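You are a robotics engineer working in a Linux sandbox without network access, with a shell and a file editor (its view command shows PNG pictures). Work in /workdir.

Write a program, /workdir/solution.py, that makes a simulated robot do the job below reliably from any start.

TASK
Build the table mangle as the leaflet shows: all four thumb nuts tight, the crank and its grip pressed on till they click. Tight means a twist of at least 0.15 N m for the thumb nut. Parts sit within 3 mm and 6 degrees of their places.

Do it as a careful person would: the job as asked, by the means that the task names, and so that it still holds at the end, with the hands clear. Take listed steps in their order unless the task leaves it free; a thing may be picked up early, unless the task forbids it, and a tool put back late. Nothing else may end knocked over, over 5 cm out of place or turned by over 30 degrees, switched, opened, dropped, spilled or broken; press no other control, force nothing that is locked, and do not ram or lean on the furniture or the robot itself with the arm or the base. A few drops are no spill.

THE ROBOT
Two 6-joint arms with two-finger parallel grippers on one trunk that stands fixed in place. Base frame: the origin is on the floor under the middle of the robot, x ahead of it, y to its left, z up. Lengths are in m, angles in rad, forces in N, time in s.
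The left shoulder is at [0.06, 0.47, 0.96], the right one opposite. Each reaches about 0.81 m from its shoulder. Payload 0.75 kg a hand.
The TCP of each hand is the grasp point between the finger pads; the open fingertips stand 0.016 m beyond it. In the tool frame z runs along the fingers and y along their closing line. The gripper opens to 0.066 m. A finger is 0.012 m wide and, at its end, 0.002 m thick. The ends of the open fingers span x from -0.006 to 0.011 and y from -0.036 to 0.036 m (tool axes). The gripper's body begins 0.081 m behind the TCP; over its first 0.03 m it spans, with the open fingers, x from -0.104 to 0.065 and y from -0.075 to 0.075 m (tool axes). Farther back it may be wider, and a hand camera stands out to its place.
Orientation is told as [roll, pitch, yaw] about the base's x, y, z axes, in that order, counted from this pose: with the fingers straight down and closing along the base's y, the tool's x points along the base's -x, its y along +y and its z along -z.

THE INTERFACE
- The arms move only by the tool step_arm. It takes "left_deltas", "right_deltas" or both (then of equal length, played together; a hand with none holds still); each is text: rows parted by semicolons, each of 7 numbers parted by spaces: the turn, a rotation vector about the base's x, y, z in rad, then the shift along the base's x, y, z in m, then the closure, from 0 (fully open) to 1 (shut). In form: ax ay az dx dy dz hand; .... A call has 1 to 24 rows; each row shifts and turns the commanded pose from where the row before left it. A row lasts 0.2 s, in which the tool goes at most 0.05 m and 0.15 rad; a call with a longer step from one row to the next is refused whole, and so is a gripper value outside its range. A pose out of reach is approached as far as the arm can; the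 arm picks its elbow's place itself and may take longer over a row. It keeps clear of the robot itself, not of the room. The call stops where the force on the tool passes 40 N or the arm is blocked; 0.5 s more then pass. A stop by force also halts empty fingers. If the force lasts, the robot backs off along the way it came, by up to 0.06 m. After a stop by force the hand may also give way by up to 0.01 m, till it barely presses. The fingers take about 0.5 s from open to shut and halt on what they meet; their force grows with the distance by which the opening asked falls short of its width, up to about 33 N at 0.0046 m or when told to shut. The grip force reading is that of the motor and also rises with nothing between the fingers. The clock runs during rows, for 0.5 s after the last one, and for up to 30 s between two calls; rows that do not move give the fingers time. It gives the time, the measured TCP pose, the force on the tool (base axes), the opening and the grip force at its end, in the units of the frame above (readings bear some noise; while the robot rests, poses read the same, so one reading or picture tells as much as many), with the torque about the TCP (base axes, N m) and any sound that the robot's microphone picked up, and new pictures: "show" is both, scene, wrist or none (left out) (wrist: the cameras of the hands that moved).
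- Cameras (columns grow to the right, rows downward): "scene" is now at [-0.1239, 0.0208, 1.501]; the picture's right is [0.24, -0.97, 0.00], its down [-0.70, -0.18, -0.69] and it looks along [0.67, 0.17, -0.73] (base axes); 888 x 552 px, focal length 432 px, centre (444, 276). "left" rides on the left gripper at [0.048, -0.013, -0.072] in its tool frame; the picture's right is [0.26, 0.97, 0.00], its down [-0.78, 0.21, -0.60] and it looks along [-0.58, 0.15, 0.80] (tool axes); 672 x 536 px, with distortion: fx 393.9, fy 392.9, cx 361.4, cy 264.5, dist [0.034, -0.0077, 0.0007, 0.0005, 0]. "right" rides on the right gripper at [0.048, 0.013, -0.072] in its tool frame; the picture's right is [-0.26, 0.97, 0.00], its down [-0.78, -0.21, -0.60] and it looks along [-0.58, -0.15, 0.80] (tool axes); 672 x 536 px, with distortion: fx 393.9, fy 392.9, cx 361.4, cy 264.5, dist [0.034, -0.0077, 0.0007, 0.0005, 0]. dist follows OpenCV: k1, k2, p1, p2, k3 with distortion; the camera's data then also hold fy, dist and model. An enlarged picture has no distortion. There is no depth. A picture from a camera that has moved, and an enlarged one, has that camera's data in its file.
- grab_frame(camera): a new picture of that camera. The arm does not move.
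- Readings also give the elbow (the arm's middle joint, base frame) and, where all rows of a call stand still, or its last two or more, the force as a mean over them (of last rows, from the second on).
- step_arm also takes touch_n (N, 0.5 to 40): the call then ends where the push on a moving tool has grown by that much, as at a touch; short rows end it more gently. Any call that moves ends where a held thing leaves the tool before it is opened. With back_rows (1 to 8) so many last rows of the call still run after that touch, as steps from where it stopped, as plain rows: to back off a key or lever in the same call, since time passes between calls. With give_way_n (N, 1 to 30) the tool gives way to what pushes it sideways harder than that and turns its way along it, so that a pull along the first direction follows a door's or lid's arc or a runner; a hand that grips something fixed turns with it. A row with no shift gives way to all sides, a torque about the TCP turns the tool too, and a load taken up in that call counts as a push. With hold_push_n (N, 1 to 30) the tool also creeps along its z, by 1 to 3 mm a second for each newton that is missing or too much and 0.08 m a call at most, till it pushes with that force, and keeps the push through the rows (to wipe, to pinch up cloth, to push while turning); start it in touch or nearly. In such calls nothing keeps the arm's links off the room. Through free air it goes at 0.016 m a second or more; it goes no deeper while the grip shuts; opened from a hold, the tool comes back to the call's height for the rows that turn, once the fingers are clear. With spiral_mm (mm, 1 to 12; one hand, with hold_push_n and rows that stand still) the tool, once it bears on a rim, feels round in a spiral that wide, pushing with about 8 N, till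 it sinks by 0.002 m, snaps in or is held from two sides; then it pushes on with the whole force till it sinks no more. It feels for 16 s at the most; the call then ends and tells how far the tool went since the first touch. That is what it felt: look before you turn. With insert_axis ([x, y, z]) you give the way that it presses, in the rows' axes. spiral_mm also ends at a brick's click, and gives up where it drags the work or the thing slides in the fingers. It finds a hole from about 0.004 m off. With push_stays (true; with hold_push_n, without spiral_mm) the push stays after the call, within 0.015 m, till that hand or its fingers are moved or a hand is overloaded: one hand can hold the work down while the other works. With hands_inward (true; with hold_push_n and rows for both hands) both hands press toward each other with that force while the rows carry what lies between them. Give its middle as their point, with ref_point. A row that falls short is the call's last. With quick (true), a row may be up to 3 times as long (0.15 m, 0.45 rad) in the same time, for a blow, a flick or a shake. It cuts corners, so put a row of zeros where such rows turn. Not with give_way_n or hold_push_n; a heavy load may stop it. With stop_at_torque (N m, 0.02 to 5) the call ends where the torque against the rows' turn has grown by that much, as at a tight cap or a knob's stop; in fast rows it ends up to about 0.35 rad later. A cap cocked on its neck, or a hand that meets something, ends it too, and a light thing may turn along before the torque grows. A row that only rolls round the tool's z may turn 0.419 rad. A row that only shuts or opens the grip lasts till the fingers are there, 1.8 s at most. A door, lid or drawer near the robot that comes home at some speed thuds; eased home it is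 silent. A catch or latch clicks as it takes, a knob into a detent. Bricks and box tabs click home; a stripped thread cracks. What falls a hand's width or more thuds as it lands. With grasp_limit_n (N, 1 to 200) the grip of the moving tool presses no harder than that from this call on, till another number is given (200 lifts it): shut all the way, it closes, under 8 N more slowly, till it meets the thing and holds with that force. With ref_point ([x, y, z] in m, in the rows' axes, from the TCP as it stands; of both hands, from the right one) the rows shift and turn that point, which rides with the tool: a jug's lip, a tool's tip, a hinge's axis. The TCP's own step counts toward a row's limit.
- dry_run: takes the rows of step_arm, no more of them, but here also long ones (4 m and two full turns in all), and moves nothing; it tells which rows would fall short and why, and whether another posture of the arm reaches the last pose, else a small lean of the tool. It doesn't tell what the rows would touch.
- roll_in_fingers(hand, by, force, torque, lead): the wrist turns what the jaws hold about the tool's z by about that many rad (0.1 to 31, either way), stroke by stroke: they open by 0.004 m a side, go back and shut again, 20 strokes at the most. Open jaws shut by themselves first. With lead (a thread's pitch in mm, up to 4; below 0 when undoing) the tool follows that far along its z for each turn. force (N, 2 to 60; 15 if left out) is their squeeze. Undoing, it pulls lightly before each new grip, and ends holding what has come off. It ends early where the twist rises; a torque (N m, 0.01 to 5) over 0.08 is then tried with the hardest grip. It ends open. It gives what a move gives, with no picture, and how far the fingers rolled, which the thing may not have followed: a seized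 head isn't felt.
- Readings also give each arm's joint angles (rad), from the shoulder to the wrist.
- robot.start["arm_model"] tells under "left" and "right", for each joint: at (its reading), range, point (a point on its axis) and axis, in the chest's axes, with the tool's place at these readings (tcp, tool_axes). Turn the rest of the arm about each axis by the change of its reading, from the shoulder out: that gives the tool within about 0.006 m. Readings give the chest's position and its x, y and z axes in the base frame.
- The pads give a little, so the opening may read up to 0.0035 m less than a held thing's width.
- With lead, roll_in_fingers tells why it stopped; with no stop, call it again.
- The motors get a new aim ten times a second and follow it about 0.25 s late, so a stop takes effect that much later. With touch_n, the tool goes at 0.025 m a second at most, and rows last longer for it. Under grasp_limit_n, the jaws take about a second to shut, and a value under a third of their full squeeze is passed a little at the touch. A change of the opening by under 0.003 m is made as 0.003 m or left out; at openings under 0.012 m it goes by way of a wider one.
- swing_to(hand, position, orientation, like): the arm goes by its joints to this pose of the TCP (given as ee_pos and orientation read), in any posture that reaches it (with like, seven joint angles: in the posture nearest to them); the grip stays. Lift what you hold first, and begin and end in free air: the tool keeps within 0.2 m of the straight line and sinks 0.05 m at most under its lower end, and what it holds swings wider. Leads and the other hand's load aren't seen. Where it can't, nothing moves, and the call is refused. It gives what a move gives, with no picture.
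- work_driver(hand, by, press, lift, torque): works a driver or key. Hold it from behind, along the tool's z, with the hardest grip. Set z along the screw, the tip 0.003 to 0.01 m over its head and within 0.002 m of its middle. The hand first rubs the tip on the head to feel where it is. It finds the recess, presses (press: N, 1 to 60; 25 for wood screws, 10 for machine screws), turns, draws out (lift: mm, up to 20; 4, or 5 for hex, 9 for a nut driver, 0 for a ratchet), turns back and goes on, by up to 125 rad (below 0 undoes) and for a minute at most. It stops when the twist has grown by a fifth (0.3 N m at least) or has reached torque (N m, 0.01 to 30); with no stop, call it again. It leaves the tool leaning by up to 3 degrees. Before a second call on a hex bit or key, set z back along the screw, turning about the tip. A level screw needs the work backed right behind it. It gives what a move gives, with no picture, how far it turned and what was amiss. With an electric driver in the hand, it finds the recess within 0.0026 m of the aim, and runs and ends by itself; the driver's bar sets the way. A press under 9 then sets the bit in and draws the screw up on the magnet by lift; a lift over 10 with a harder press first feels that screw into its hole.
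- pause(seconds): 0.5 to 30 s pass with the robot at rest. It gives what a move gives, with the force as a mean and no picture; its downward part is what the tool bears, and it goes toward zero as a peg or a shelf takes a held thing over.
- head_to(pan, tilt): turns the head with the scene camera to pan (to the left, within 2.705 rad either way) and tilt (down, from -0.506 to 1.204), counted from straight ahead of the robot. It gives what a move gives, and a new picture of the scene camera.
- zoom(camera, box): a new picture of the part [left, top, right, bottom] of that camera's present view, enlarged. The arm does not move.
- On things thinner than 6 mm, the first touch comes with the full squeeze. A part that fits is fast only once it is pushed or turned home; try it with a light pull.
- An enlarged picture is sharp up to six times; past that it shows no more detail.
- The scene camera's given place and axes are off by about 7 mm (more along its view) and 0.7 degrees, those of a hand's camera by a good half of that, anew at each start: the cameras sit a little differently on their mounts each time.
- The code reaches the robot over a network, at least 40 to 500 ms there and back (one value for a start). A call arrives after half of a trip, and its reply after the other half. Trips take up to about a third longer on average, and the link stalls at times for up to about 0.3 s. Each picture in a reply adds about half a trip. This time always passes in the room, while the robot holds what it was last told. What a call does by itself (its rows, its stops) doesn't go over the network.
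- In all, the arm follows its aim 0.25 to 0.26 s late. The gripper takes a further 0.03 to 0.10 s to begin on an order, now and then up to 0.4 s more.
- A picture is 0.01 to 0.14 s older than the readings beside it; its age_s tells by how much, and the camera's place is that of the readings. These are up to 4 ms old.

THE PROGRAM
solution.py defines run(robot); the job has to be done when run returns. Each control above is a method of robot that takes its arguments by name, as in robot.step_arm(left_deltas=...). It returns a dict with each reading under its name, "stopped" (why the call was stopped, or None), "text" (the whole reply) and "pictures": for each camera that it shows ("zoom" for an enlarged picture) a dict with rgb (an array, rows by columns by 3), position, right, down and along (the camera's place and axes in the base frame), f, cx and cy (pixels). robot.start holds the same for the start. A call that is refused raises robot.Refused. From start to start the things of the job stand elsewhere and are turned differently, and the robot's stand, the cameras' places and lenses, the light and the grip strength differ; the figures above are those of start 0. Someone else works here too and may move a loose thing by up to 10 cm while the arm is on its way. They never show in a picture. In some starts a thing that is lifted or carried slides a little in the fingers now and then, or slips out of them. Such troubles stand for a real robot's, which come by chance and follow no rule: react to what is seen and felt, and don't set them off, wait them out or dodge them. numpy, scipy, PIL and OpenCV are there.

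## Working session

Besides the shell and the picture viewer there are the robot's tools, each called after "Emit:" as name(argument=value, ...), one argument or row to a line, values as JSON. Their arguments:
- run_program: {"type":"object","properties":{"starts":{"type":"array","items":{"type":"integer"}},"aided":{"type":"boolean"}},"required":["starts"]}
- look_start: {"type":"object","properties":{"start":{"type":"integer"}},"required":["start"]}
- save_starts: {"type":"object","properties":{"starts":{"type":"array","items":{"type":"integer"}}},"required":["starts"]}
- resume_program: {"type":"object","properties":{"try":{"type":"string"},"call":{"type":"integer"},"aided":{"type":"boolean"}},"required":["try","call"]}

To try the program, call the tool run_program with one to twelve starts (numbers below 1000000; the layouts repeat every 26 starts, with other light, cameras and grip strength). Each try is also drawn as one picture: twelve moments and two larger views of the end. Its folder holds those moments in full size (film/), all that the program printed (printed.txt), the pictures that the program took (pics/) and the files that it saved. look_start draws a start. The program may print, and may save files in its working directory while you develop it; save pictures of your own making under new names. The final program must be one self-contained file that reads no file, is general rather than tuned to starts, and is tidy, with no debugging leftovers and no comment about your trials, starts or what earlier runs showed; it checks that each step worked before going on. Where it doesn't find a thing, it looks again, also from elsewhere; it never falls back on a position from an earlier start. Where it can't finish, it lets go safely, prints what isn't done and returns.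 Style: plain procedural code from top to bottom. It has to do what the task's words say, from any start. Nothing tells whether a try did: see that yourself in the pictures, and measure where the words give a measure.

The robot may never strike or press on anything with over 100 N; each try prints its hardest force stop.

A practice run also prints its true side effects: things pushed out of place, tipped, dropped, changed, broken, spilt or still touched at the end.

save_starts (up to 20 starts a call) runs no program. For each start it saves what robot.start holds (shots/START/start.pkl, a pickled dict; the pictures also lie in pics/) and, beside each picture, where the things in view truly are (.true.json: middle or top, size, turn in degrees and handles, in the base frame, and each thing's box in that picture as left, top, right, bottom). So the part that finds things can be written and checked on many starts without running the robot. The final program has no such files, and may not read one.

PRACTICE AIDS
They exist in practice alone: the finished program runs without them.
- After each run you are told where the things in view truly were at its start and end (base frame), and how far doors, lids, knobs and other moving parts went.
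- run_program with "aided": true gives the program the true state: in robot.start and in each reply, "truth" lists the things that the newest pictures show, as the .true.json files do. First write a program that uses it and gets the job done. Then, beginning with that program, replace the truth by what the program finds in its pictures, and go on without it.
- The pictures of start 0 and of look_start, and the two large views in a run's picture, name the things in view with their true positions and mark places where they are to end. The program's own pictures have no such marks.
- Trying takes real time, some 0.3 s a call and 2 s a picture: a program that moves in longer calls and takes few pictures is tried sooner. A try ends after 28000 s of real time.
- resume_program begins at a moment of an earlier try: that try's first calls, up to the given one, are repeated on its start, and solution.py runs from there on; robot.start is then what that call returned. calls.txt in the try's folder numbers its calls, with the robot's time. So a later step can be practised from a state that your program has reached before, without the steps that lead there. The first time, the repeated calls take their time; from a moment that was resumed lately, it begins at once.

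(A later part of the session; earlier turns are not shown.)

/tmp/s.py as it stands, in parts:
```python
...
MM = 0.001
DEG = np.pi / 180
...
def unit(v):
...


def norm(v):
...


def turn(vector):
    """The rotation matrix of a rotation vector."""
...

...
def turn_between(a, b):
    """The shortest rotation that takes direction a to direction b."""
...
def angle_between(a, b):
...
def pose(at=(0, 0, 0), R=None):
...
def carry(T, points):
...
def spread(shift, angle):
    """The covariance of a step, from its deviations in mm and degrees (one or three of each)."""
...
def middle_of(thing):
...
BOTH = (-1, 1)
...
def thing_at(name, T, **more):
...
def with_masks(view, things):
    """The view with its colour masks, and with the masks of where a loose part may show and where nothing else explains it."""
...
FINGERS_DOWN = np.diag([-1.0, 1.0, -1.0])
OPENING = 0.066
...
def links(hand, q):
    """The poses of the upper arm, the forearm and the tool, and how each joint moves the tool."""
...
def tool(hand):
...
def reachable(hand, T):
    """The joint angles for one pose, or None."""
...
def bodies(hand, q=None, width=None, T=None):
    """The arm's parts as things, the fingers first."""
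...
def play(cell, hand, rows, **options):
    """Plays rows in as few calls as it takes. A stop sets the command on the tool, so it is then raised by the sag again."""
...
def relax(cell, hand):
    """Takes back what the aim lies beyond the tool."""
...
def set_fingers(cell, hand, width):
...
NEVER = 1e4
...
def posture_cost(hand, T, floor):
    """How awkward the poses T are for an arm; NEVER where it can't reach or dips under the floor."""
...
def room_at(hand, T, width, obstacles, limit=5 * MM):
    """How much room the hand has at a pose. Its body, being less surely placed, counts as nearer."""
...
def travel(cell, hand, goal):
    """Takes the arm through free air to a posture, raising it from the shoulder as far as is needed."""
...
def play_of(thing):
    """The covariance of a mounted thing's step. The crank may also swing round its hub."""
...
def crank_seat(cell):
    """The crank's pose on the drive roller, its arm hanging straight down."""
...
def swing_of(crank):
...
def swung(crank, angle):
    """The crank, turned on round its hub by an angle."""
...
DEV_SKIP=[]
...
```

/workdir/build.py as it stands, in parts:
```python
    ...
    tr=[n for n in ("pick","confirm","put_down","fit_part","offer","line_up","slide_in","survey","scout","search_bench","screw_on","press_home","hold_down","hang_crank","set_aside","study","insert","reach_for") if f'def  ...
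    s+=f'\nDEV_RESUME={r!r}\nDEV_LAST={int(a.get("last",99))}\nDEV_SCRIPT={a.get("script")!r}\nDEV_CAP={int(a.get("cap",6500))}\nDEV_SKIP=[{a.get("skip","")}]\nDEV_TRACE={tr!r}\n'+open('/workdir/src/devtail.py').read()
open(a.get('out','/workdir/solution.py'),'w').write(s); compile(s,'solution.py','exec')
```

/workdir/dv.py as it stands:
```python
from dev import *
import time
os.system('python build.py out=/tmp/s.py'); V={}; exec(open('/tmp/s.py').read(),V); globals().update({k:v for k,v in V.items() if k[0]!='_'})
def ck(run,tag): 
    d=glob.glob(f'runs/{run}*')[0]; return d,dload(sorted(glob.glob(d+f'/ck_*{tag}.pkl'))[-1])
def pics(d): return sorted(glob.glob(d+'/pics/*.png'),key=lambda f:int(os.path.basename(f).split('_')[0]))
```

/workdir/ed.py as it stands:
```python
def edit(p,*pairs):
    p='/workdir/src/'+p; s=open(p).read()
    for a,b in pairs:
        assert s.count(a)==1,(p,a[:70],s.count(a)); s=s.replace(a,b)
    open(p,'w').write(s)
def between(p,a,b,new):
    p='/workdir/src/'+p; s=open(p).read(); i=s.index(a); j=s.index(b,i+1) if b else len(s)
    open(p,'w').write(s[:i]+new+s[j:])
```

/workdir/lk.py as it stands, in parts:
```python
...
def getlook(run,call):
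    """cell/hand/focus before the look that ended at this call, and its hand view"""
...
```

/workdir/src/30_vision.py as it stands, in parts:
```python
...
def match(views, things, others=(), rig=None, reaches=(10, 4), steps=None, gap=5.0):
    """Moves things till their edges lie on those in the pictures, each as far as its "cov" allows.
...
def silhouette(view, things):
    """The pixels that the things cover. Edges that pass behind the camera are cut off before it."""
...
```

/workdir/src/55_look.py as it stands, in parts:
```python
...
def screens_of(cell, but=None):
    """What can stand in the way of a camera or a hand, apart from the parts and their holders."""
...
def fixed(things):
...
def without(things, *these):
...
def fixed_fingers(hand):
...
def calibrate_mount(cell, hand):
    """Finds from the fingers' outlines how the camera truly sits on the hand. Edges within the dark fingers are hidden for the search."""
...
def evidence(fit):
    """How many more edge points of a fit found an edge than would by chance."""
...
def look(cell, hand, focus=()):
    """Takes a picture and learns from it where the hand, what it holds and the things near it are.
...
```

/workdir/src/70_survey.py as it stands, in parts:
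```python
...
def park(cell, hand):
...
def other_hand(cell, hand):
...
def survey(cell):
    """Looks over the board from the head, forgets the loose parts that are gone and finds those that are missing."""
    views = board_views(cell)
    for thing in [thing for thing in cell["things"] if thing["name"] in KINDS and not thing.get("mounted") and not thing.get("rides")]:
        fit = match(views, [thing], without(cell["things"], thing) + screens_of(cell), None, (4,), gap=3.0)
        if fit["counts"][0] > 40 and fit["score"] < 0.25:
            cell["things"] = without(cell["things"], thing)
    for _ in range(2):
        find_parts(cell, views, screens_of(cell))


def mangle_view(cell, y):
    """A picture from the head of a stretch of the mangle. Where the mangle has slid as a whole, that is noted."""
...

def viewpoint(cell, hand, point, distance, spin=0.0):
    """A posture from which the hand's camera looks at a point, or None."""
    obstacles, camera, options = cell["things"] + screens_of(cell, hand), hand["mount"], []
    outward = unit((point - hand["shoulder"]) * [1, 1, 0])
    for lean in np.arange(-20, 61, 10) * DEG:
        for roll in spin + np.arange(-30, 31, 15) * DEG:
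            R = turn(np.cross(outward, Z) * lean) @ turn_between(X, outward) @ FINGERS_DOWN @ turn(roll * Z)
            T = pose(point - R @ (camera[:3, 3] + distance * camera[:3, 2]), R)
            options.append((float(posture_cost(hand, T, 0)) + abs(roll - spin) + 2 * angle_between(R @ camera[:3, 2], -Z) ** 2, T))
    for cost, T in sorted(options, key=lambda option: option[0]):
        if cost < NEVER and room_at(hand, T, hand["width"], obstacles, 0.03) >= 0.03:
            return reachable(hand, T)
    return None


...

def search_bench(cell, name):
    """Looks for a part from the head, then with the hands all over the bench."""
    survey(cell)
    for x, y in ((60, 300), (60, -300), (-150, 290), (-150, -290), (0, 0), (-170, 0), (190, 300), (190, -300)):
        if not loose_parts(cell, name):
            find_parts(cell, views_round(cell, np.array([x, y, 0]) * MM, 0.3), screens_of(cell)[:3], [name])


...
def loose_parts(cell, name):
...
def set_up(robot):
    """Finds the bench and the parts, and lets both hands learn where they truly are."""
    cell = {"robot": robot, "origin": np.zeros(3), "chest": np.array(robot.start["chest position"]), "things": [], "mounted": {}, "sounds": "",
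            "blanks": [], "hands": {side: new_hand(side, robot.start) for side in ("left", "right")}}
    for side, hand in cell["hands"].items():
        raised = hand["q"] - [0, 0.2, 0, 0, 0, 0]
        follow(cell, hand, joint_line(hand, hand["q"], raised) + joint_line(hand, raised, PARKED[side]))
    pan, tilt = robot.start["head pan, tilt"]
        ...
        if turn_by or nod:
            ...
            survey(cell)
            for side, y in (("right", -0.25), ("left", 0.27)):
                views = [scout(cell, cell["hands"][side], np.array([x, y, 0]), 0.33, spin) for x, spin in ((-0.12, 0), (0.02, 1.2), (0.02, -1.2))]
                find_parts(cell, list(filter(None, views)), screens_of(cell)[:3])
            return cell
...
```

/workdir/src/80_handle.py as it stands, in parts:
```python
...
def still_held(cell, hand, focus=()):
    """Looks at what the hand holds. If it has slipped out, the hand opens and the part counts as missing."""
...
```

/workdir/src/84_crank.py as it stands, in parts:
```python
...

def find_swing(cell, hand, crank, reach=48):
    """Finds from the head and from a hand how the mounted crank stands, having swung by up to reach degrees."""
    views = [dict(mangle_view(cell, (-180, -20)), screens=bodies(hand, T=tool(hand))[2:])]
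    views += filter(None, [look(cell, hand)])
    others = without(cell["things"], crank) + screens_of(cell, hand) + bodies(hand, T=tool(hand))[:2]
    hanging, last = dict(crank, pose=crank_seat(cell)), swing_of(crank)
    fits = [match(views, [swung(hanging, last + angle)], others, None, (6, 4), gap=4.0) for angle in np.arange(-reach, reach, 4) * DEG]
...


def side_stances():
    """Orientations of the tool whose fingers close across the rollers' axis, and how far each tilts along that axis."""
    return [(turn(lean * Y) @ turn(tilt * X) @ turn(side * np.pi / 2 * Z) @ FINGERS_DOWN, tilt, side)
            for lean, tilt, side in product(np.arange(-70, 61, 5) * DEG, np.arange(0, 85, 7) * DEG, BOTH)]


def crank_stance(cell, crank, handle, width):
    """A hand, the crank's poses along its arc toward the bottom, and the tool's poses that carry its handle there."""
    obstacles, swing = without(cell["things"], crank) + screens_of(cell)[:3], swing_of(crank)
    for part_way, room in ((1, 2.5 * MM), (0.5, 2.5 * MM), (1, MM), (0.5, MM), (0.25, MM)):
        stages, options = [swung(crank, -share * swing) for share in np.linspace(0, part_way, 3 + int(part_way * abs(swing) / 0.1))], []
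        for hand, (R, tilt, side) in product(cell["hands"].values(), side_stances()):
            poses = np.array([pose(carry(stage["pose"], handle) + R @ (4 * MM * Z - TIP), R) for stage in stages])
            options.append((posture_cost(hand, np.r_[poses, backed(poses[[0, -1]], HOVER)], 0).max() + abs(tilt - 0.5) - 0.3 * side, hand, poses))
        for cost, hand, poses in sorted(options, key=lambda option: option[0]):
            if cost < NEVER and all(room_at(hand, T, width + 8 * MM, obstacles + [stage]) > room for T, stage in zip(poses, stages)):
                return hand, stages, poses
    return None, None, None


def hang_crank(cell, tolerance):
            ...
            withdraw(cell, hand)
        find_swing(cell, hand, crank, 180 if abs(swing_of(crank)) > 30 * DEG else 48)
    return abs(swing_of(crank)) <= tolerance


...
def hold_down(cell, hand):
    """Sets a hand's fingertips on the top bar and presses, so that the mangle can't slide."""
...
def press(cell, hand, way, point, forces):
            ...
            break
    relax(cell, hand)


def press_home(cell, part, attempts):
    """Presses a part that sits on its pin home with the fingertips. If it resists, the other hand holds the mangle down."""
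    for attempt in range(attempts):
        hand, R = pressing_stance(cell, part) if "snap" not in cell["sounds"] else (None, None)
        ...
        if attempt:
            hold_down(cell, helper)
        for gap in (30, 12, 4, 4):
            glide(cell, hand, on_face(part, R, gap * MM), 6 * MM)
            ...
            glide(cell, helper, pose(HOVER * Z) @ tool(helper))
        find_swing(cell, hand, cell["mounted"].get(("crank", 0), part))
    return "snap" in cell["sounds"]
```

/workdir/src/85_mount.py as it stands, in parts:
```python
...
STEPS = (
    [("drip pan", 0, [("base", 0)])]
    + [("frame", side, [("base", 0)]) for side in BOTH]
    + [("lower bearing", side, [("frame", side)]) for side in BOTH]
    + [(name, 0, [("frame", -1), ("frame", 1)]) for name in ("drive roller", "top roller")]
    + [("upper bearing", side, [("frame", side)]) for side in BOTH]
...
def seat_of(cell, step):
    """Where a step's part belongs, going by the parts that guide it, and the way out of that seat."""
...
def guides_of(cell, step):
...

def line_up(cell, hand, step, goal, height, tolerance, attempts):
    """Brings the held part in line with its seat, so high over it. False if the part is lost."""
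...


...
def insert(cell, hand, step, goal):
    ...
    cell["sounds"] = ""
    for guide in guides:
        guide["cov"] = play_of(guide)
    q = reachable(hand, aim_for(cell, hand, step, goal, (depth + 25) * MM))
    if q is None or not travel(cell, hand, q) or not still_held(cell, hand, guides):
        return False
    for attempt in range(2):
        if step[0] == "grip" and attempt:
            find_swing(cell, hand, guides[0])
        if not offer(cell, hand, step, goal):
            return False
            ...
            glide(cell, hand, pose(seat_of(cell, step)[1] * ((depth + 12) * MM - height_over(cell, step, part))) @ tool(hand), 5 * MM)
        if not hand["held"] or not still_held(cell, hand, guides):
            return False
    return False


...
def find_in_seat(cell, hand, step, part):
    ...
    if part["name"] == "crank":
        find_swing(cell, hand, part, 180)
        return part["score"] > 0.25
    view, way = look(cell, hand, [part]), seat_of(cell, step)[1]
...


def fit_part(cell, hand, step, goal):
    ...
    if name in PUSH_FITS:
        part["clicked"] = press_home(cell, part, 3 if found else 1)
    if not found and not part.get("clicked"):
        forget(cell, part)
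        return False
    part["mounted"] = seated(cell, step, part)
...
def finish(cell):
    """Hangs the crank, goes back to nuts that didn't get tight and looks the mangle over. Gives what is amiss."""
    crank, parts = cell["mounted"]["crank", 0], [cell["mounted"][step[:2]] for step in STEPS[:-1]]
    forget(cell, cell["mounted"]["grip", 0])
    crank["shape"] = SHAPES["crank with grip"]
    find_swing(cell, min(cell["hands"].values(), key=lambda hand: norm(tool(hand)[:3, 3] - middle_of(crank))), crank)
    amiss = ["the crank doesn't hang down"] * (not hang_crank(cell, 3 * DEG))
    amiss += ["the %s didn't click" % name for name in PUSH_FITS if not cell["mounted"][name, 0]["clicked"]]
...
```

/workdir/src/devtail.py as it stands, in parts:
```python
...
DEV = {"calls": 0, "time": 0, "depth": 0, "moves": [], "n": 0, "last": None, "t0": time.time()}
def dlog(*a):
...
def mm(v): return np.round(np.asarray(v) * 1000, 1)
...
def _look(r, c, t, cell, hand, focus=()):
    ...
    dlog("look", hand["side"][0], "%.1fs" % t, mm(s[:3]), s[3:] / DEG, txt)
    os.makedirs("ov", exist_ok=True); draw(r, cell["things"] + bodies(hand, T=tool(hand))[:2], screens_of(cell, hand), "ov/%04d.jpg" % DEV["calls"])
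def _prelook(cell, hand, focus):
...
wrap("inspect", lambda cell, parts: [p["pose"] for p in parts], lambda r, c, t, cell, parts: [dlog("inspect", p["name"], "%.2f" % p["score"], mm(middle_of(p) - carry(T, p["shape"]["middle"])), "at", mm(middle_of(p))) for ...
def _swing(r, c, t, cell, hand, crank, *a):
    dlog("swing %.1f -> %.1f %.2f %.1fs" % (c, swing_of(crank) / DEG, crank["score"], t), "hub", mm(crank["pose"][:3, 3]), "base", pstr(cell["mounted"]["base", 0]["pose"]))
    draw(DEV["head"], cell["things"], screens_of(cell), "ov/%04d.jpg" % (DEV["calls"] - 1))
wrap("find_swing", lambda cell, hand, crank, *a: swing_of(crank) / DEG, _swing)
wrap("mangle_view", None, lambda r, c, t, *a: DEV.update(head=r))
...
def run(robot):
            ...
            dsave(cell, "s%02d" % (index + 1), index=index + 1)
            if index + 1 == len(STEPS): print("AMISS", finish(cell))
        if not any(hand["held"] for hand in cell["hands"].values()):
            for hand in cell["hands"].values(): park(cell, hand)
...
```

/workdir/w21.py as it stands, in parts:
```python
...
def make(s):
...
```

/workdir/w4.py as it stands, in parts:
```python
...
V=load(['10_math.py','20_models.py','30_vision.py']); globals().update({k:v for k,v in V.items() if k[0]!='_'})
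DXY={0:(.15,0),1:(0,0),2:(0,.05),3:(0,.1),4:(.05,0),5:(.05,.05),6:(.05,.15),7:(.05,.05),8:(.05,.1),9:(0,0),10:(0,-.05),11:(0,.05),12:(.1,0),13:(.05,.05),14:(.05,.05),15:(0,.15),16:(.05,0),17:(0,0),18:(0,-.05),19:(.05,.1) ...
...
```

View /workdir/pics/m.png

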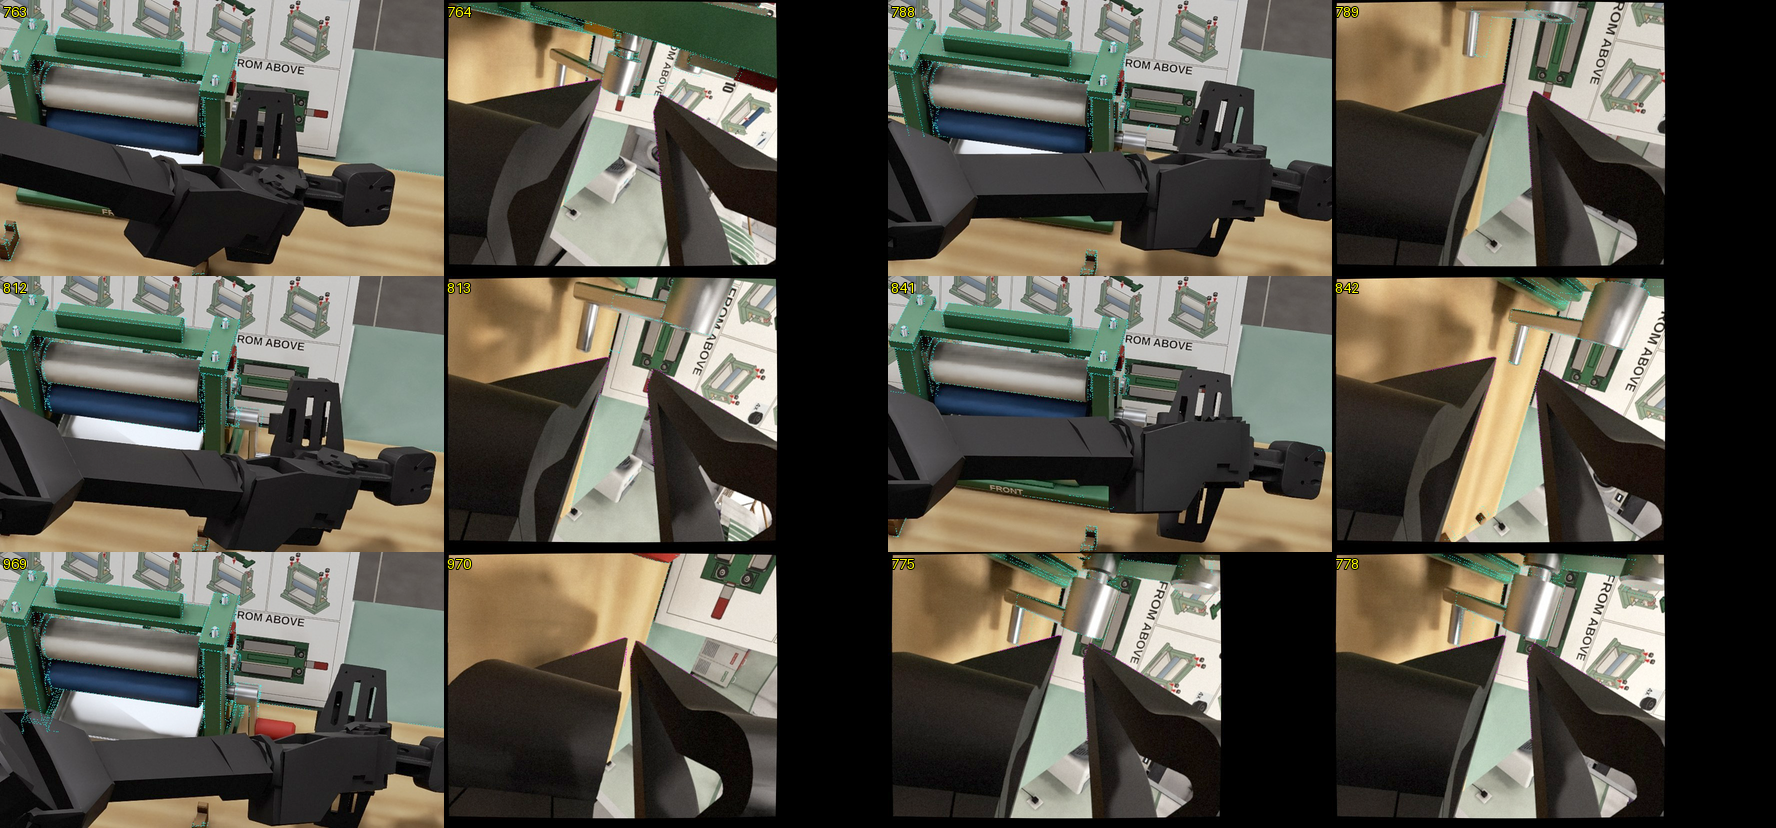

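```bash
cd /workdir && cat > w30.py <<'EOF'
from lk import *
ims=[];lab=[]
for run,call in [('030_start105',c) for c in (757,787,804,832,856,931,988)]+[('030_start137',c) for c in (691,718,797)]+[('030_start152',c) for c in (764,789,813,842,970)]:
    cell,hand,focus,view,zs=getlook(run,call)
    crank=[t for t in cell['things'] if t['name']=='crank'][0]
    V['hand_view']=lambda cell,hand: view; V['dlog']=lambda *a:None; V['draw']=lambda *a:None; V['_prelook']=lambda *a:None
    v=V['look'](cell,hand); views=[dict(zs[1],screens=bodies(hand,T=tool(hand))[2:]),v]; t0=time.time()
    others = without(cell["things"], crank) + screens_of(cell, hand) + bodies(hand, T=tool(hand))[:2]
    hanging=dict(crank,pose=crank_seat(cell)); A=np.arange(-180,180,4)
    fits=[match(views,[swung(hanging,a*DEG)],others,None,(6,4),gap=4.0) for a in A]; t1=time.time()
    old=np.array([f['counts'][0]*(f['score']-.2)-.3*f['strain'] for f in fits]); sw=np.array([swing_of(f['things'][0])/DEG for f in fits])
    ms=[with_masks(w,others) for w in views]; built=fixed([t for t in cell['things'] if t.get('mounted') and t is not crank or t['name']=='base'])
    rest=without(others,*[t for t in cell['things'] if t.get('mounted') or t['name']=='base'])
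    out=[]; top=[]
    for k in np.argsort(-old):
        if all(abs((sw[k]-sw[j]+180)%360-180)>10 for j in top) and len(top)<4: top.append(k)
    for k in top:
        th=fits[k]['things'][0]; pen=[]
        for m in ms:
            ins=silhouette(m,[th])*(1-silhouette(m,bodies(hand,T=tool(hand))))
            pen.append((np.maximum(np.maximum(m['colours']['green'],m['colours']['blue']),m['colours']['red'])*ins).sum()/(ins.sum()+50))
        j=match(views,[dict(th,cov=1e-3*play_of(th))]+built,rest,None,(4,),gap=4.0)
        out.append('%4.0f: %.0f s%.2f g%.2f/%.2f J%.0f'%(sw[k],old[k],fits[k]['score'],*pen,(j['scores']-.3)@j['counts']))
    print(call,'|'.join(out),'%.1f %.1f'%(t1-t0,time.time()-t1),flush=True)
EOF
python w30.py; rm -rf ov lk log.txt
```

```text
757 -160: 17 s0.28 g0.74/0.03 J797|-111: 15 s0.28 g0.73/0.09 J797|-136: 14 s0.27 g0.44/0.06 J795|  -2: 13 s0.29 g0.00/0.03 J803 2.3 0.4
787 -173: 35 s0.30 g0.17/0.26 J867|  -2: 34 s0.30 g0.01/0.12 J892| -53: 24 s0.28 g0.02/0.51 J846| -77: 24 s0.26 g0.12/0.38 J840 2.5 0.4
804  173: 45 s0.32 g0.15/0.27 J1095| 125: 33 s0.29 g0.01/0.36 J1022|   1: 32 s0.33 g0.01/0.13 J1112| -69: 28 s0.30 g0.03/0.38 J1077 2.6 0.5
832  -24: 64 s0.42 g0.01/0.04 J959| 172: 53 s0.39 g0.15/0.07 J925| -85: 45 s0.39 g0.08/0.31 J931| -53: 43 s0.41 g0.01/0.28 J936 2.7 0.4
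856   -1: 83 s0.45 g0.00/0.03 J942| -52: 52 s0.41 g0.01/0.22 J902| 172: 49 s0.35 g0.15/0.10 J874| -85: 48 s0.41 g0.07/0.28 J899 2.7 0.4
931   -6: 29 s0.34 g0.01/0.22 J862|-164: 25 s0.33 g0.28/0.00 J853| 172: 22 s0.31 g0.15/0.00 J850|-176: 19 s0.30 g0.16/0.00 J845 2.3 0.4
988  171: 24 s0.36 g0.15/0.00 J871|-164: 24 s0.35 g0.28/0.00 J873| 115: 21 s0.34 g0.36/0.00 J864|-176: 19 s0.32 g0.16/0.00 J868 2.5 0.4
691   -6: 82 s0.43 g0.01/0.01 J1211| -50: 48 s0.35 g0.03/0.19 J1146| 128: 46 s0.31 g0.02/0.40 J1104| -84: 42 s0.36 g0.06/0.18 J1155 2.6 0.4
718   -1: 147 s0.61 g0.00/0.20 J1152| -11: 100 s0.50 g0.00/0.24 J1103|  11: 98 s0.50 g0.00/0.27 J1097|  24: 87 s0.50 g0.00/0.36 J1082 2.6 0.4
797  -11: 52 s0.70 g0.21/0.90 J997|  10: 48 s0.68 g0.20/0.00 J995|  -0: 48 s0.72 g0.21/0.82 J994|  26: 42 s0.54 g0.03/0.00 J980 2.6 0.4
764  -12: 46 s0.46 g0.00/0.02 J449| 131: 38 s0.32 g0.00/0.03 J424| -82: 35 s0.43 g0.00/0.04 J442| -43: 35 s0.43 g0.00/0.00 J441 2.5 0.4
789  -64: 30 s0.38 g0.19/0.05 J363| -75: 28 s0.32 g0.16/0.28 J354| -39: 27 s0.33 g0.00/0.01 J357| 175: 23 s0.30 g0.53/0.12 J348 2.2 0.3
813  -15: 48 s0.40 g0.00/0.04 J467| -56: 41 s0.39 g0.00/0.04 J461| -31: 40 s0.37 g0.00/0.02 J459| -73: 34 s0.36 g0.02/0.04 J452 2.3 0.3
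842   -3: 89 s0.60 g0.00/0.01 J507| -27: 59 s0.47 g0.00/0.02 J477| -55: 54 s0.53 g0.00/0.05 J478| -15: 52 s0.44 g0.00/0.02 J468 2.4 0.4
970   16: 20 s0.44 g0.01/0.00 J402|   4: 19 s0.42 g0.01/0.00 J401| -46: 18 s0.36 g0.02/0.00 J393|  28: 18 s0.41 g0.01/0.00 J399 1.4 0.3
```

```bash
cd /workdir && python - <<'EOF'
from ed import *
between('70_survey.py','def viewpoint','def search_bench','''def from_above(hand, point, spin):
    """Orientations of the tool for looking down at a point, rolled by about spin, each with its cost."""
    outward = unit((point - hand["shoulder"]) * [1, 1, 0])
    turns = [(turn(np.cross(outward, Z) * lean) @ turn_between(X, outward) @ FINGERS_DOWN @ turn((spin + roll) * Z), roll)
             for lean, roll in product(np.arange(-20, 61, 10) * DEG, np.arange(-30, 31, 15) * DEG)]
    return [(R, abs(roll) + 2 * angle_between(R @ hand["mount"][:3, 2], -Z) ** 2) for R, roll in turns]


def scout(cell, hand, point, distance, turns):
    """A view of a place from a hand's camera, in the cheapest orientation that has room. None if there is none."""
    obstacles, camera = cell["things"] + screens_of(cell)[:3], hand["mount"]
    options = [(pose(point - R @ (camera[:3, 3] + distance * camera[:3, 2]), R), cost) for R, cost in turns]
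    for cost, T in sorted(((cost + posture_cost(hand, T, 0), T) for T, cost in options), key=lambda option: option[0]):
        if cost < NEVER / 2 and room_at(hand, T, OPENING, obstacles, 0.02) >= 0.02:
            park(cell, other_hand(cell, hand))
            travel(cell, hand, reachable(hand, T))
            if hand["closure"] > 0.05:
                set_fingers(cell, hand, OPENING)
            if hand["mount score"] < 0.8:
                calibrate_mount(cell, hand)
            view = look(cell, hand)
            return view and dict(view, screens=screens_of(cell, hand)[3:] + fixed_fingers(hand))
    return None


def views_round(cell, point, distance):
    """Views of a place from three sides, by the nearer hand."""
    hand = min(cell["hands"].values(), key=lambda hand: norm(point - hand["shoulder"]))
    return list(filter(None, [scout(cell, hand, point, distance, from_above(hand, point, spin)) for spin in (1.3, 0, -1.3)]))


''')
edit('70_survey.py',('''            for side, y in (("right", -0.25), ("left", 0.27)):
                views = [scout(cell, cell["hands"][side], np.array([x, y, 0]), 0.33, spin) for x, spin in ((-0.12, 0), (0.02, 1.2), (0.02, -1.2))]
''','''            for hand, y in ((cell["hands"]["right"], -0.25), (cell["hands"]["left"], 0.27)):
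                points = [(np.array([x, y, 0]), spin) for x, spin in ((-0.12, 0), (0.02, 1.2), (0.02, -1.2))]
                views = [scout(cell, hand, point, 0.33, from_above(hand, point, spin)) for point, spin in points]
'''))
between('84_crank.py','def find_swing','def crank_stance','''def side_stances():
    """Orientations of the tool whose fingers close across the rollers' axis, and how far each tilts along that axis."""
    return [(turn(lean * Y) @ turn(tilt * X) @ turn(side * np.pi / 2 * Z) @ FINGERS_DOWN, tilt, side)
            for lean, tilt, side in product(np.arange(-70, 61, 5) * DEG, np.arange(0, 85, 7) * DEG, BOTH)]


def find_swing(cell, crank):
    """Finds from the side and from the head how the mounted crank stands: where it and the mangle behind it explain most edges."""
    hand, hanging = cell["hands"]["right"], dict(crank, pose=crank_seat(cell))
    turns = [(R, 4 * angle_between(R @ hand["mount"][:3, 2], Y - 0.25 * Z) ** 2) for R, _, _ in side_stances()]
    side_view = scout(cell, hand, carry(hanging["pose"], -22 * MM * Y), 0.2, turns)
    views = [dict(mangle_view(cell, (-180, -20)), screens=screens_of(cell)[3:])] + [side_view] * bool(side_view)
    built = [thing for thing in without(cell["things"], crank) if thing.get("mounted") or thing["name"] == "base"]
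    others = without(cell["things"], crank, *built) + screens_of(cell)[:3]
    fits = sorted((match(views, [swung(hanging, angle)], built + others, None, (6, 4), gap=4.0) for angle in np.arange(-180, 180, 4) * DEG), key=evidence)
    fit = max(fits[-24:], key=lambda fit: evidence(match(views, fit["things"] + fixed(built), others, None, (4,), gap=4.0)) - 0.3 * fit["strain"])
    crank.update(pose=fit["things"][0]["pose"], cov=fit["covs"][1] + 0.1 * play_of(fit["things"][0]), score=fit["score"])


''')
edit('84_crank.py',('''        find_swing(cell, hand, crank, 180 if abs(swing_of(crank)) > 30 * DEG else 48)
''','''        find_swing(cell, crank)
'''),('''            hold_down(cell, helper)
        for gap''','''            mangle_view(cell, (-180, -20))
            part["cov"] = play_of(part) + spread((6 * (part["name"] == "grip"), 1, 1), 0.5)
            hold_down(cell, helper)
        for gap'''),('''        find_swing(cell, hand, cell["mounted"].get(("crank", 0), part))
''',''))
edit('85_mount.py',('''        relax(cell, hand)
        if not still_held(cell, hand, guides_of(cell, step)):
            return False
        in_line''','''        relax(cell, hand)
        if step[0] == "grip":
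            loosen(guides_of(cell, step), 1.5)
        if not still_held(cell, hand, guides_of(cell, step)):
            return False
        in_line'''),
('''def line_up(''','''def loosen(guides, factor=1.0):
    """Takes it that mounted parts may have moved within their play."""
    for guide in guides:
        guide["cov"] = play_of(guide) * factor ** 2


def line_up('''),
('''    for guide in guides:
        guide["cov"] = play_of(guide)
    q =''','''    loosen(guides)
    q ='''),
('''    for attempt in range(2):
        if step[0] == "grip" and attempt:
            find_swing(cell, hand, guides[0])
        if not offer''','''    for _ in range(2):
        if not offer'''),
('''        if not hand["held"] or not still_held(cell, hand, guides):
            return False
    return False''','''        loosen(guides, 2.0 if step[0] == "grip" else 1.0)
        if not hand["held"] or not still_held(cell, hand, guides):
            return False
    return False'''),
('''        find_swing(cell, hand, part, 180)
''','''        find_swing(cell, part)
'''),
('''        part["clicked"] = press_home(cell, part, 3 if found else 1)
''','''        part["clicked"] = press_home(cell, part, 3 if found else 1)
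    if name == "crank":
        find_swing(cell, part)
'''),
('''    find_swing(cell, min(cell["hands"].values(), key=lambda hand: norm(tool(hand)[:3, 3] - middle_of(crank))), crank)
''','''    find_swing(cell, crank)
'''),
('''    crank, parts = cell["mounted"]["crank", 0], [cell["mounted"][step[:2]] for step in STEPS[:-1]]
''','''    crank, parts = cell["mounted"]["crank", 0], [cell["mounted"][step[:2]] for step in STEPS[:-1]]
'''))
edit('devtail.py',('def _swing(r, c, t, cell, hand, crank, *a):','def _swing(r, c, t, cell, crank):'),('"ov/%04d.jpg" % (DEV["calls"] - 1))','"ov/%04d.jpg" % DEV["calls"])'),
('lambda cell, hand, crank, *a: swing_of','lambda cell, crank: swing_of'),
('''            if index + 1 == len(STEPS): print("AMISS", finish(cell))''','''            if index + 1 == len(STEPS):
                STEPS[:] = [s for k, s in enumerate(STEPS) if k not in DEV_SKIP]; dlog("=== STEP 18 finish"); print("AMISS", finish(cell))'''))
EOF
cat > w31.py <<'EOF'
from w21 import *
seen=set(); V['park']=lambda *a:None; V['set_fingers']=lambda *a:None; V['look']=lambda *a:None
for s in sorted(S):
    if DXY[s] in seen: continue
    seen.add(DXY[s]); cell=make(s); t0=time.time()
    for i,step in enumerate(STEPS[:17]):
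        parts=loose_parts(cell,step[0])
        if parts: part=parts[0]
        else: part=thing_at(step[0],np.eye(4)); cell['things'].append(part)
        part.update(pose=seat_of(cell,step)[0],mounted=True); cell['mounted'][step[:2]]=part
    hand=cell['hands']['right']; hand['mount score']=1
    def tr(cell,hand,q):
        T=links(hand,q)[2]; C=T@hand['mount']; print(s,DXY[s],'cam',mm(C[:3,3]),C[:3,2]*10,'down',C[:3,1]*10,'z',T[:3,2]*10,q,'%.1f'%(time.time()-t0))
    V['travel']=tr
    turns = [(R, 4 * angle_between(R @ hand["mount"][:3, 2], Y - 0.25 * Z) ** 2) for R, _, _ in side_stances()]
    V['scout'](cell,hand,carry(part['pose'],-22*MM*Y),.2,turns)
EOF
python w31.py; rm -rf log.txt
```

```text
0 (0.15, 0) cam [ -46.9 -323.1  132.4] [ 2.3  9.3 -2.8] down [-0.4  3.   9.5] z [ 2.1  5.7 -7.9] [ 0.5  0.9  1.   0.6  0.8 -1.4] 0.1
1 (0, 0) cam [ -18.7 -323.1  147. ] [ 0.9  9.3 -3.5] down [3.7 3.  8.8] z [-1.4  5.7 -8.1] [ 0.6  0.7  1.4  0.7  1.  -1.3] 0.1
2 (0, 0.05) cam [ -18.7 -323.1  147. ] [ 0.9  9.3 -3.5] down [3.7 3.  8.8] z [-1.4  5.7 -8.1] [ 0.7  0.8  1.2  0.7  1.  -1.2] 0.1
3 (0, 0.1) cam [ -24.8 -323.1  145.1] [ 1.2  9.3 -3.4] down [2.9 3.  9.1] z [-0.7  5.7 -8.2] [ 0.7  0.8  1.1  0.6  1.  -1.1] 0.1
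4 (0.05, 0) cam [ -18.7 -323.1  147. ] [ 0.9  9.3 -3.5] down [3.7 3.  8.8] z [-1.4  5.7 -8.1] [ 0.5  0.8  1.1  0.7  1.1 -1.3] 0.1
5 (0.05, 0.05) cam [ -24.8 -323.1  145.1] [ 1.2  9.3 -3.4] down [2.9 3.  9.1] z [-0.7  5.7 -8.2] [ 0.6  0.9  1.   0.6  1.1 -1.2] 0.1
6 (0.05, 0.15) cam [ -51.6 -323.1  128.1] [ 2.6  9.3 -2.6] down [-1.2  3.   9.5] z [ 2.8  5.7 -7.7] [ 0.9  0.9  1.   0.3  0.6 -1. ] 0.1
8 (0.05, 0.1) cam [ -36.4 -323.1  139.7] [ 1.8  9.3 -3.2] down [1.3 3.  9.5] z [ 0.7  5.7 -8.2] [ 0.7  0.9  1.   0.5  0.9 -1.1] 0.1
10 (0, -0.05) cam [ -18.7 -323.1  147. ] [ 0.9  9.3 -3.5] down [3.7 3.  8.8] z [-1.4  5.7 -8.1] [ 0.5  0.6  1.5  0.7  1.  -1.4] 0.1
12 (0.1, 0) cam [ -30.7 -323.1  142.7] [ 1.5  9.3 -3.3] down [2.1 3.  9.3] z [-0.   5.7 -8.2] [ 0.5  0.9  1.   0.6  1.  -1.3] 0.1
15 (0, 0.15) cam [ -36.4 -323.1  139.7] [ 1.8  9.3 -3.2] down [1.3 3.  9.5] z [ 0.7  5.7 -8.2] [ 0.9  0.9  1.   0.5  0.8 -1. ] 0.1
22 (0.1, 0.1) cam [ -51.6 -323.1  128.1] [ 2.6  9.3 -2.6] down [-1.2  3.   9.5] z [ 2.8  5.7 -7.7] [ 0.7  0.9  1.   0.4  0.6 -1.2] 0.1
23 (0.05, -0.05) cam [ -18.7 -323.1  147. ] [ 0.9  9.3 -3.5] down [3.7 3.  8.8] z [-1.4  5.7 -8.1] [ 0.4  0.7  1.3  0.7  1.1 -1.4] 0.1
24 (0.15, -0.05) cam [ -41.8 -323.1  136.3] [ 2.1  9.3 -3. ] down [0.4 3.  9.5] z [ 1.4  5.7 -8.1] [ 0.4  0.8  1.1  0.6  0.9 -1.5] 0.1
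```

```bash
cd /workdir && python lg.py 030_start152 0 284 'STEP|plan|found|find|STUDY|= False|fingers 0' | cut -c1-170 | sed -n '1,200p' | grep -v "plan frame\|plan drip"; python lg.py 030_start105 24 60 'plan|look|found|= False' | cut -c1-170
```

```text
 8 found top roller [-121.2 0.3 24.] ~ r0.83
 8 found drive roller [-191.3 0.2 24.] ~ r0.77
 8 found frame [4.9 329.9 0] ~ r0.74
 8 found frame [5.2 255.2 0] ~ r0.74
 8 found top bar [-79.9 180.1 -0.1] [0.1 -0.1 90.] r0.68
 8 found drip pan [10.9 -224.4 0] [0.1 0.1 -0.4] r0.60
 8 found buffer [-148.7 -236.9 0] [0 -0.1 70.3] r0.74
 8 found buffer [-125.7 -150.9 0] [0 0 -5.7] r0.73
 8 found thumb nut [-207. -192.8 0] [0 0 0.8] r0.72
 8 found thumb nut [-133.8 -287. 0] [0 0 0.4] r0.72
 8 found thumb nut [-223. -263.9 0] [0 0 0.5] r0.70
 8 found thumb nut [-49.5 -348.3 0] ~ r0.70
 8 found grip [-209.9 -381.9 11.] [0 -0.1 162.2] r0.66
 8 found upper bearing [-216. 173.3 0] [0.1 0 -86.8] r0.64
 8 found lower bearing [-210.2 248. 0] [0.1 -0.1 -109.7] r0.60
 8 found crank [35.4 -347.5 0] [-69.3 69.5 -69.5] r0.60
 8 found upper bearing [-193.1 359. 0] [-0.1 -0.1 111.1] r0.50
 8 find missing ['lower bearing']
 8 find missing ['lower bearing']
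 16 found lower bearing [81.1 292.6 -3.8] [-23.9 9.2 -31.7] r0.42 lean
 16 find missing []
 25 find missing []
 25 === STEP 0 ('drip pan', 0) real 106 cpu 29
 41 fingers 0.0 -> 2.3 33.4
 89 === STEP 1 ('frame', -1) real 189 cpu 35
 105 fingers 0.0 -> 15.6 32.7
 124 === STEP 2 ('frame', 1) real 237 cpu 37
 138 fingers 0.0 -> 15.6 32.5
 168 === STEP 3 ('lower bearing', -1) real 293 cpu 40
 168 plan lower bearing [-210.2 248. 0] [0 0 -109.6] left cost 2.3 n1 w27 z@pick [-1. -3. -9.] z@stop [3. 0 -9.] goal
 168 plan lower bearing [80.3 293.8 -2.1] [-25.1 9.3 -28.2] left cost 2.6 n1 w27 z@pick [4. -6. -7.] z@stop [6. 0 -8.] goal
 180 fingers 0.0 -> 26.2 33.2
 182 plan lower bearing [-209. 248.1 45.5] [-0.7 0.5 -109.3] left cost 2.4 n1 w27 z@pick [-1. -3. -9.] z@stop [3. 0 -9.] goal
 207 === STEP 4 ('lower bearing', 1) real 358 cpu 46
 207 plan lower bearing [80.3 293.8 -2.1] [-25.1 9.3 -28.2] left cost 2.6 n1 w27 z@pick [2. -6. -8.] z@stop [5. 0 -9.] goal
 207 STUDY
 210 found lower bearing [74.7 305.3 6.] [14.5 89.1 -14.4] r0.29
 210 find missing []
 210 plan lower bearing [74.7 305.3 6.] [14.5 89.1 -14.4] left cost 9.5 n2 w27 z@pick [2. -1. -10.] z@stop [0 2. -10.] [-195. 263.7 16.]
 213 confirm = False
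 213 reach_for = False
 213 pick = False
 213 plan lower bearing [82.6 297. -5.7] [7.8 28.1 138.9] left cost 4.3 n1 w27 z@pick [2. -6. -8.] z@stop [5. 0 -9.] goal
 213 STUDY
 215 found lower bearing [73.2 315.3 22.8] [33.6 144.2 -38.7] r0.31 lean
 215 find missing []
 215 plan lower bearing [73.2 315.3 22.8] [33.6 144.2 -38.7] left cost 17.2 n2 w32 z@pick [6. 2. -8.] z@stop [0 6. -8.] [-195. 263.7 13.6]
 218 found lower bearing [81.5 296.6 -3.6] [-31. 6.9 -43.3] r0.31 lean
 218 find missing []
 218 confirm = False
 218 reach_for = False
 218 pick = False
 218 plan lower bearing [81.5 296.6 -3.6] [-31. 6.9 -43.3] left cost 7.1 n1 w32 z@pick [6. 5. -6.] z@stop [0 -10. -2.] goal
 218 STUDY
 220 found lower bearing [84.8 306.3 18.4] [150.5 -54.3 -28.3] r0.30 lean
 220 find missing []
 220 plan lower bearing [84.8 306.3 18.4] [150.5 -54.3 -28.3] left cost 10.0 n2 w27 z@pick [3. -6. -7.] z@stop [0 -6. -8.] [-195. 286.4 16.]
 233 fingers 0.0 -> 26.6 33.0
 235 plan lower bearing [90.1 298.9 51.5] [149.1 -55. -41.4] left cost 9.5 n2 w27 z@pick [3. -6. -8.] z@stop [0 -5. -8.] [-195. 286.4 16.]
 246 plan lower bearing [-194.4 286.1 16.] [69.3 69.3 -69.3] left cost 3.3 n1 w27 z@pick [0 5. -9.] z@stop [9. 0 -5.] goal
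 249 confirm = False
 249 reach_for = False
 249 pick = False
 249 plan lower bearing [-194.5 273.3 15.8] [-69.7 69. 69.8] left cost 3.3 n1 w27 z@pick [0 -6. -8.] z@stop [8. 0 -6.] goal
 261 fingers 0.0 -> 26.2 32.7
 263 plan lower bearing [-192.9 274.4 60.1] [-70.2 70.4 68.8] left cost 2.9 n1 w27 z@pick [0 -6. -8.] z@stop [8. 0 -6.] goal
 284 === STEP 5 ('drive roller', 0) real 494 cpu 64
 284 plan drive roller [-191.4 0.2 24.] ~ left cost 0.2 n1 w40 z@pick [0 -2. -10.] z@stop [3. -2. -10.] goal
 24 look l [-0.6 -2.6 1.] [-0.6 0.6 0.2]
 24 plan drip pan [8.6 -225.8 -0.3] [0.5 0.4 179.9] left cost 0.8 n1 w1 z@pick [0 -5. -9.] z@stop [0 -5. -9.] goal
 29 look l [-1.9 -2.8 3.8] [-1.5 -0.4 0.2] | drip pan 0.10/334 ~ ~
 29 found drip pan [-36.3 -202.4 0.2] [0.3 -0.1 178.6] r0.66
 29 confirm = False
 29 reach_for = False
 29 pick = False
 29 plan drip pan [-36.3 -202.4 0.2] [0.3 -0.1 178.6] left cost 0.4 n1 w1 z@pick [0 -3. -9.] z@stop [0 -3. -9.] goal
 33 look l [-1.4 -2. 0.5] [-0.4 0 0.3] | drip pan 0.61/317 [-1.2 0.8 -0.1] ~
 37 look l [-0.4 -0.1 -0.6] ~ | drip pan 0.56/254 ~ ~
 42 look l [0 0 0.3] ~ | drip pan 0.53/267 ~ ~
 51 look l [-0.9 -1.4 -0.4] [-0.2 -0.2 0.3] | held 0.75/164 [0.9 -0.5 -0.3] [1.7 0.1 -0.6]
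 51 plan drip pan [-40.6 -199.9 41.2] [1.7 -1.5 179.4] left cost 0.3 n1 w1 z@pick [0 -3. -9.] z@stop [0 -3. -9.] goal
 54 look l [1.6 0.7 -0.9] [0.3 0.2 -0.1] | held 0.77/189 [0.4 0 -0.1] ~ | base 0.62/1096 ~ ~
 57 look l [0.1 -0.2 -0.3] ~ | held 0.79/189 ~ ~ | base 0.63/1123 ~ ~
 60 look l ~ ~ | held 0.77/187 [0.3 0 -0.3] [0 -0.3 0] | base 0.63/1112 ~ ~
```

```bash
cd /workdir && python chk.py; wc -l src/*.py; cat src/99_run.py
```

```text
undefined top y
undefined top x
undefined top s
undefined top t
undefined top z
undefined top back
undefined top cost
undefined top pinch
undefined top side
undefined top name
undefined top stud
unused local outline height
unused local outline x0
unused local outline x1
unused local outline y0
unused local outline y1
unused local outline keep
unused local rod axis
unused local rod at
unused local mark normal
unused local frame_leg side
unused local pan hull
unused local finger side
unused local spins axis
unused local around axis
unused local around width
unused local around depth
unused local around cost
unused local lying_turns count
unused local edge_candidates line
unused local edge_candidates image
unused local edge_candidates tangents
unused local edge_fields blur
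unused local edge_fields power
unused local search pivot
unused local search sign
unused local missing things
unused local steps_between hand
unused local correct chosen
unused local screens_of but
unused local without these
unused local arm_room cell
unused local joint_line hand
unused local joint_line a
unused local joint_line b
unused local travel point
unused local corners_of y
unused local corners_of z
unused local from_above spin
unused local from_above outward
unused local scout point
unused local scout distance
unused local scout camera
unused local views_round distance
unused local loose_parts name
unused local set_up y
unused local swing_room R
unused local crank_stance handle
unused local crank_stance R
unused local hang_crank start
unused local goals_of depth
unused local goals_of seat
unused local goals_of way
unused local guides_of cell
unused local rub radius
unused local rub way
unused local rub T
unused local find_in_seat way
unused local find_in_seat others
unused []
2477 lines
   211 src/10_math.py
    93 src/20_models.py
    81 src/25_parts.py
   275 src/30_vision.py
   206 src/40_find.py
   289 src/50_arm.py
   134 src/55_look.py
   271 src/60_plan.py
   166 src/70_survey.py
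   161 src/80_handle.py
   109 src/83_nuts.py
   159 src/84_crank.py
   303 src/85_mount.py
    18 src/99_run.py
   117 src/devtail.py
    93 src/exp.py
    35 src/explib.py
    33 src/kin0.py
  2754 total


def run(robot):
    cell = set_up(robot)
    if cell is None:
        print("Not done: the bench wasn't found, so nothing is mounted.")
        return
    for index, step in enumerate(STEPS):
        if not do_step(cell, step):
            amiss = ["the %s isn't mounted" % later[0] for later in STEPS[index:]]
            break
    else:
        amiss = finish(cell)
    for hand in cell["hands"].values():
        if hand["held"]:
            set_aside(cell, hand)
        park(cell, hand)
    print("Not done: %s." % "; ".join(amiss) if amiss else "The mangle is built.")
```

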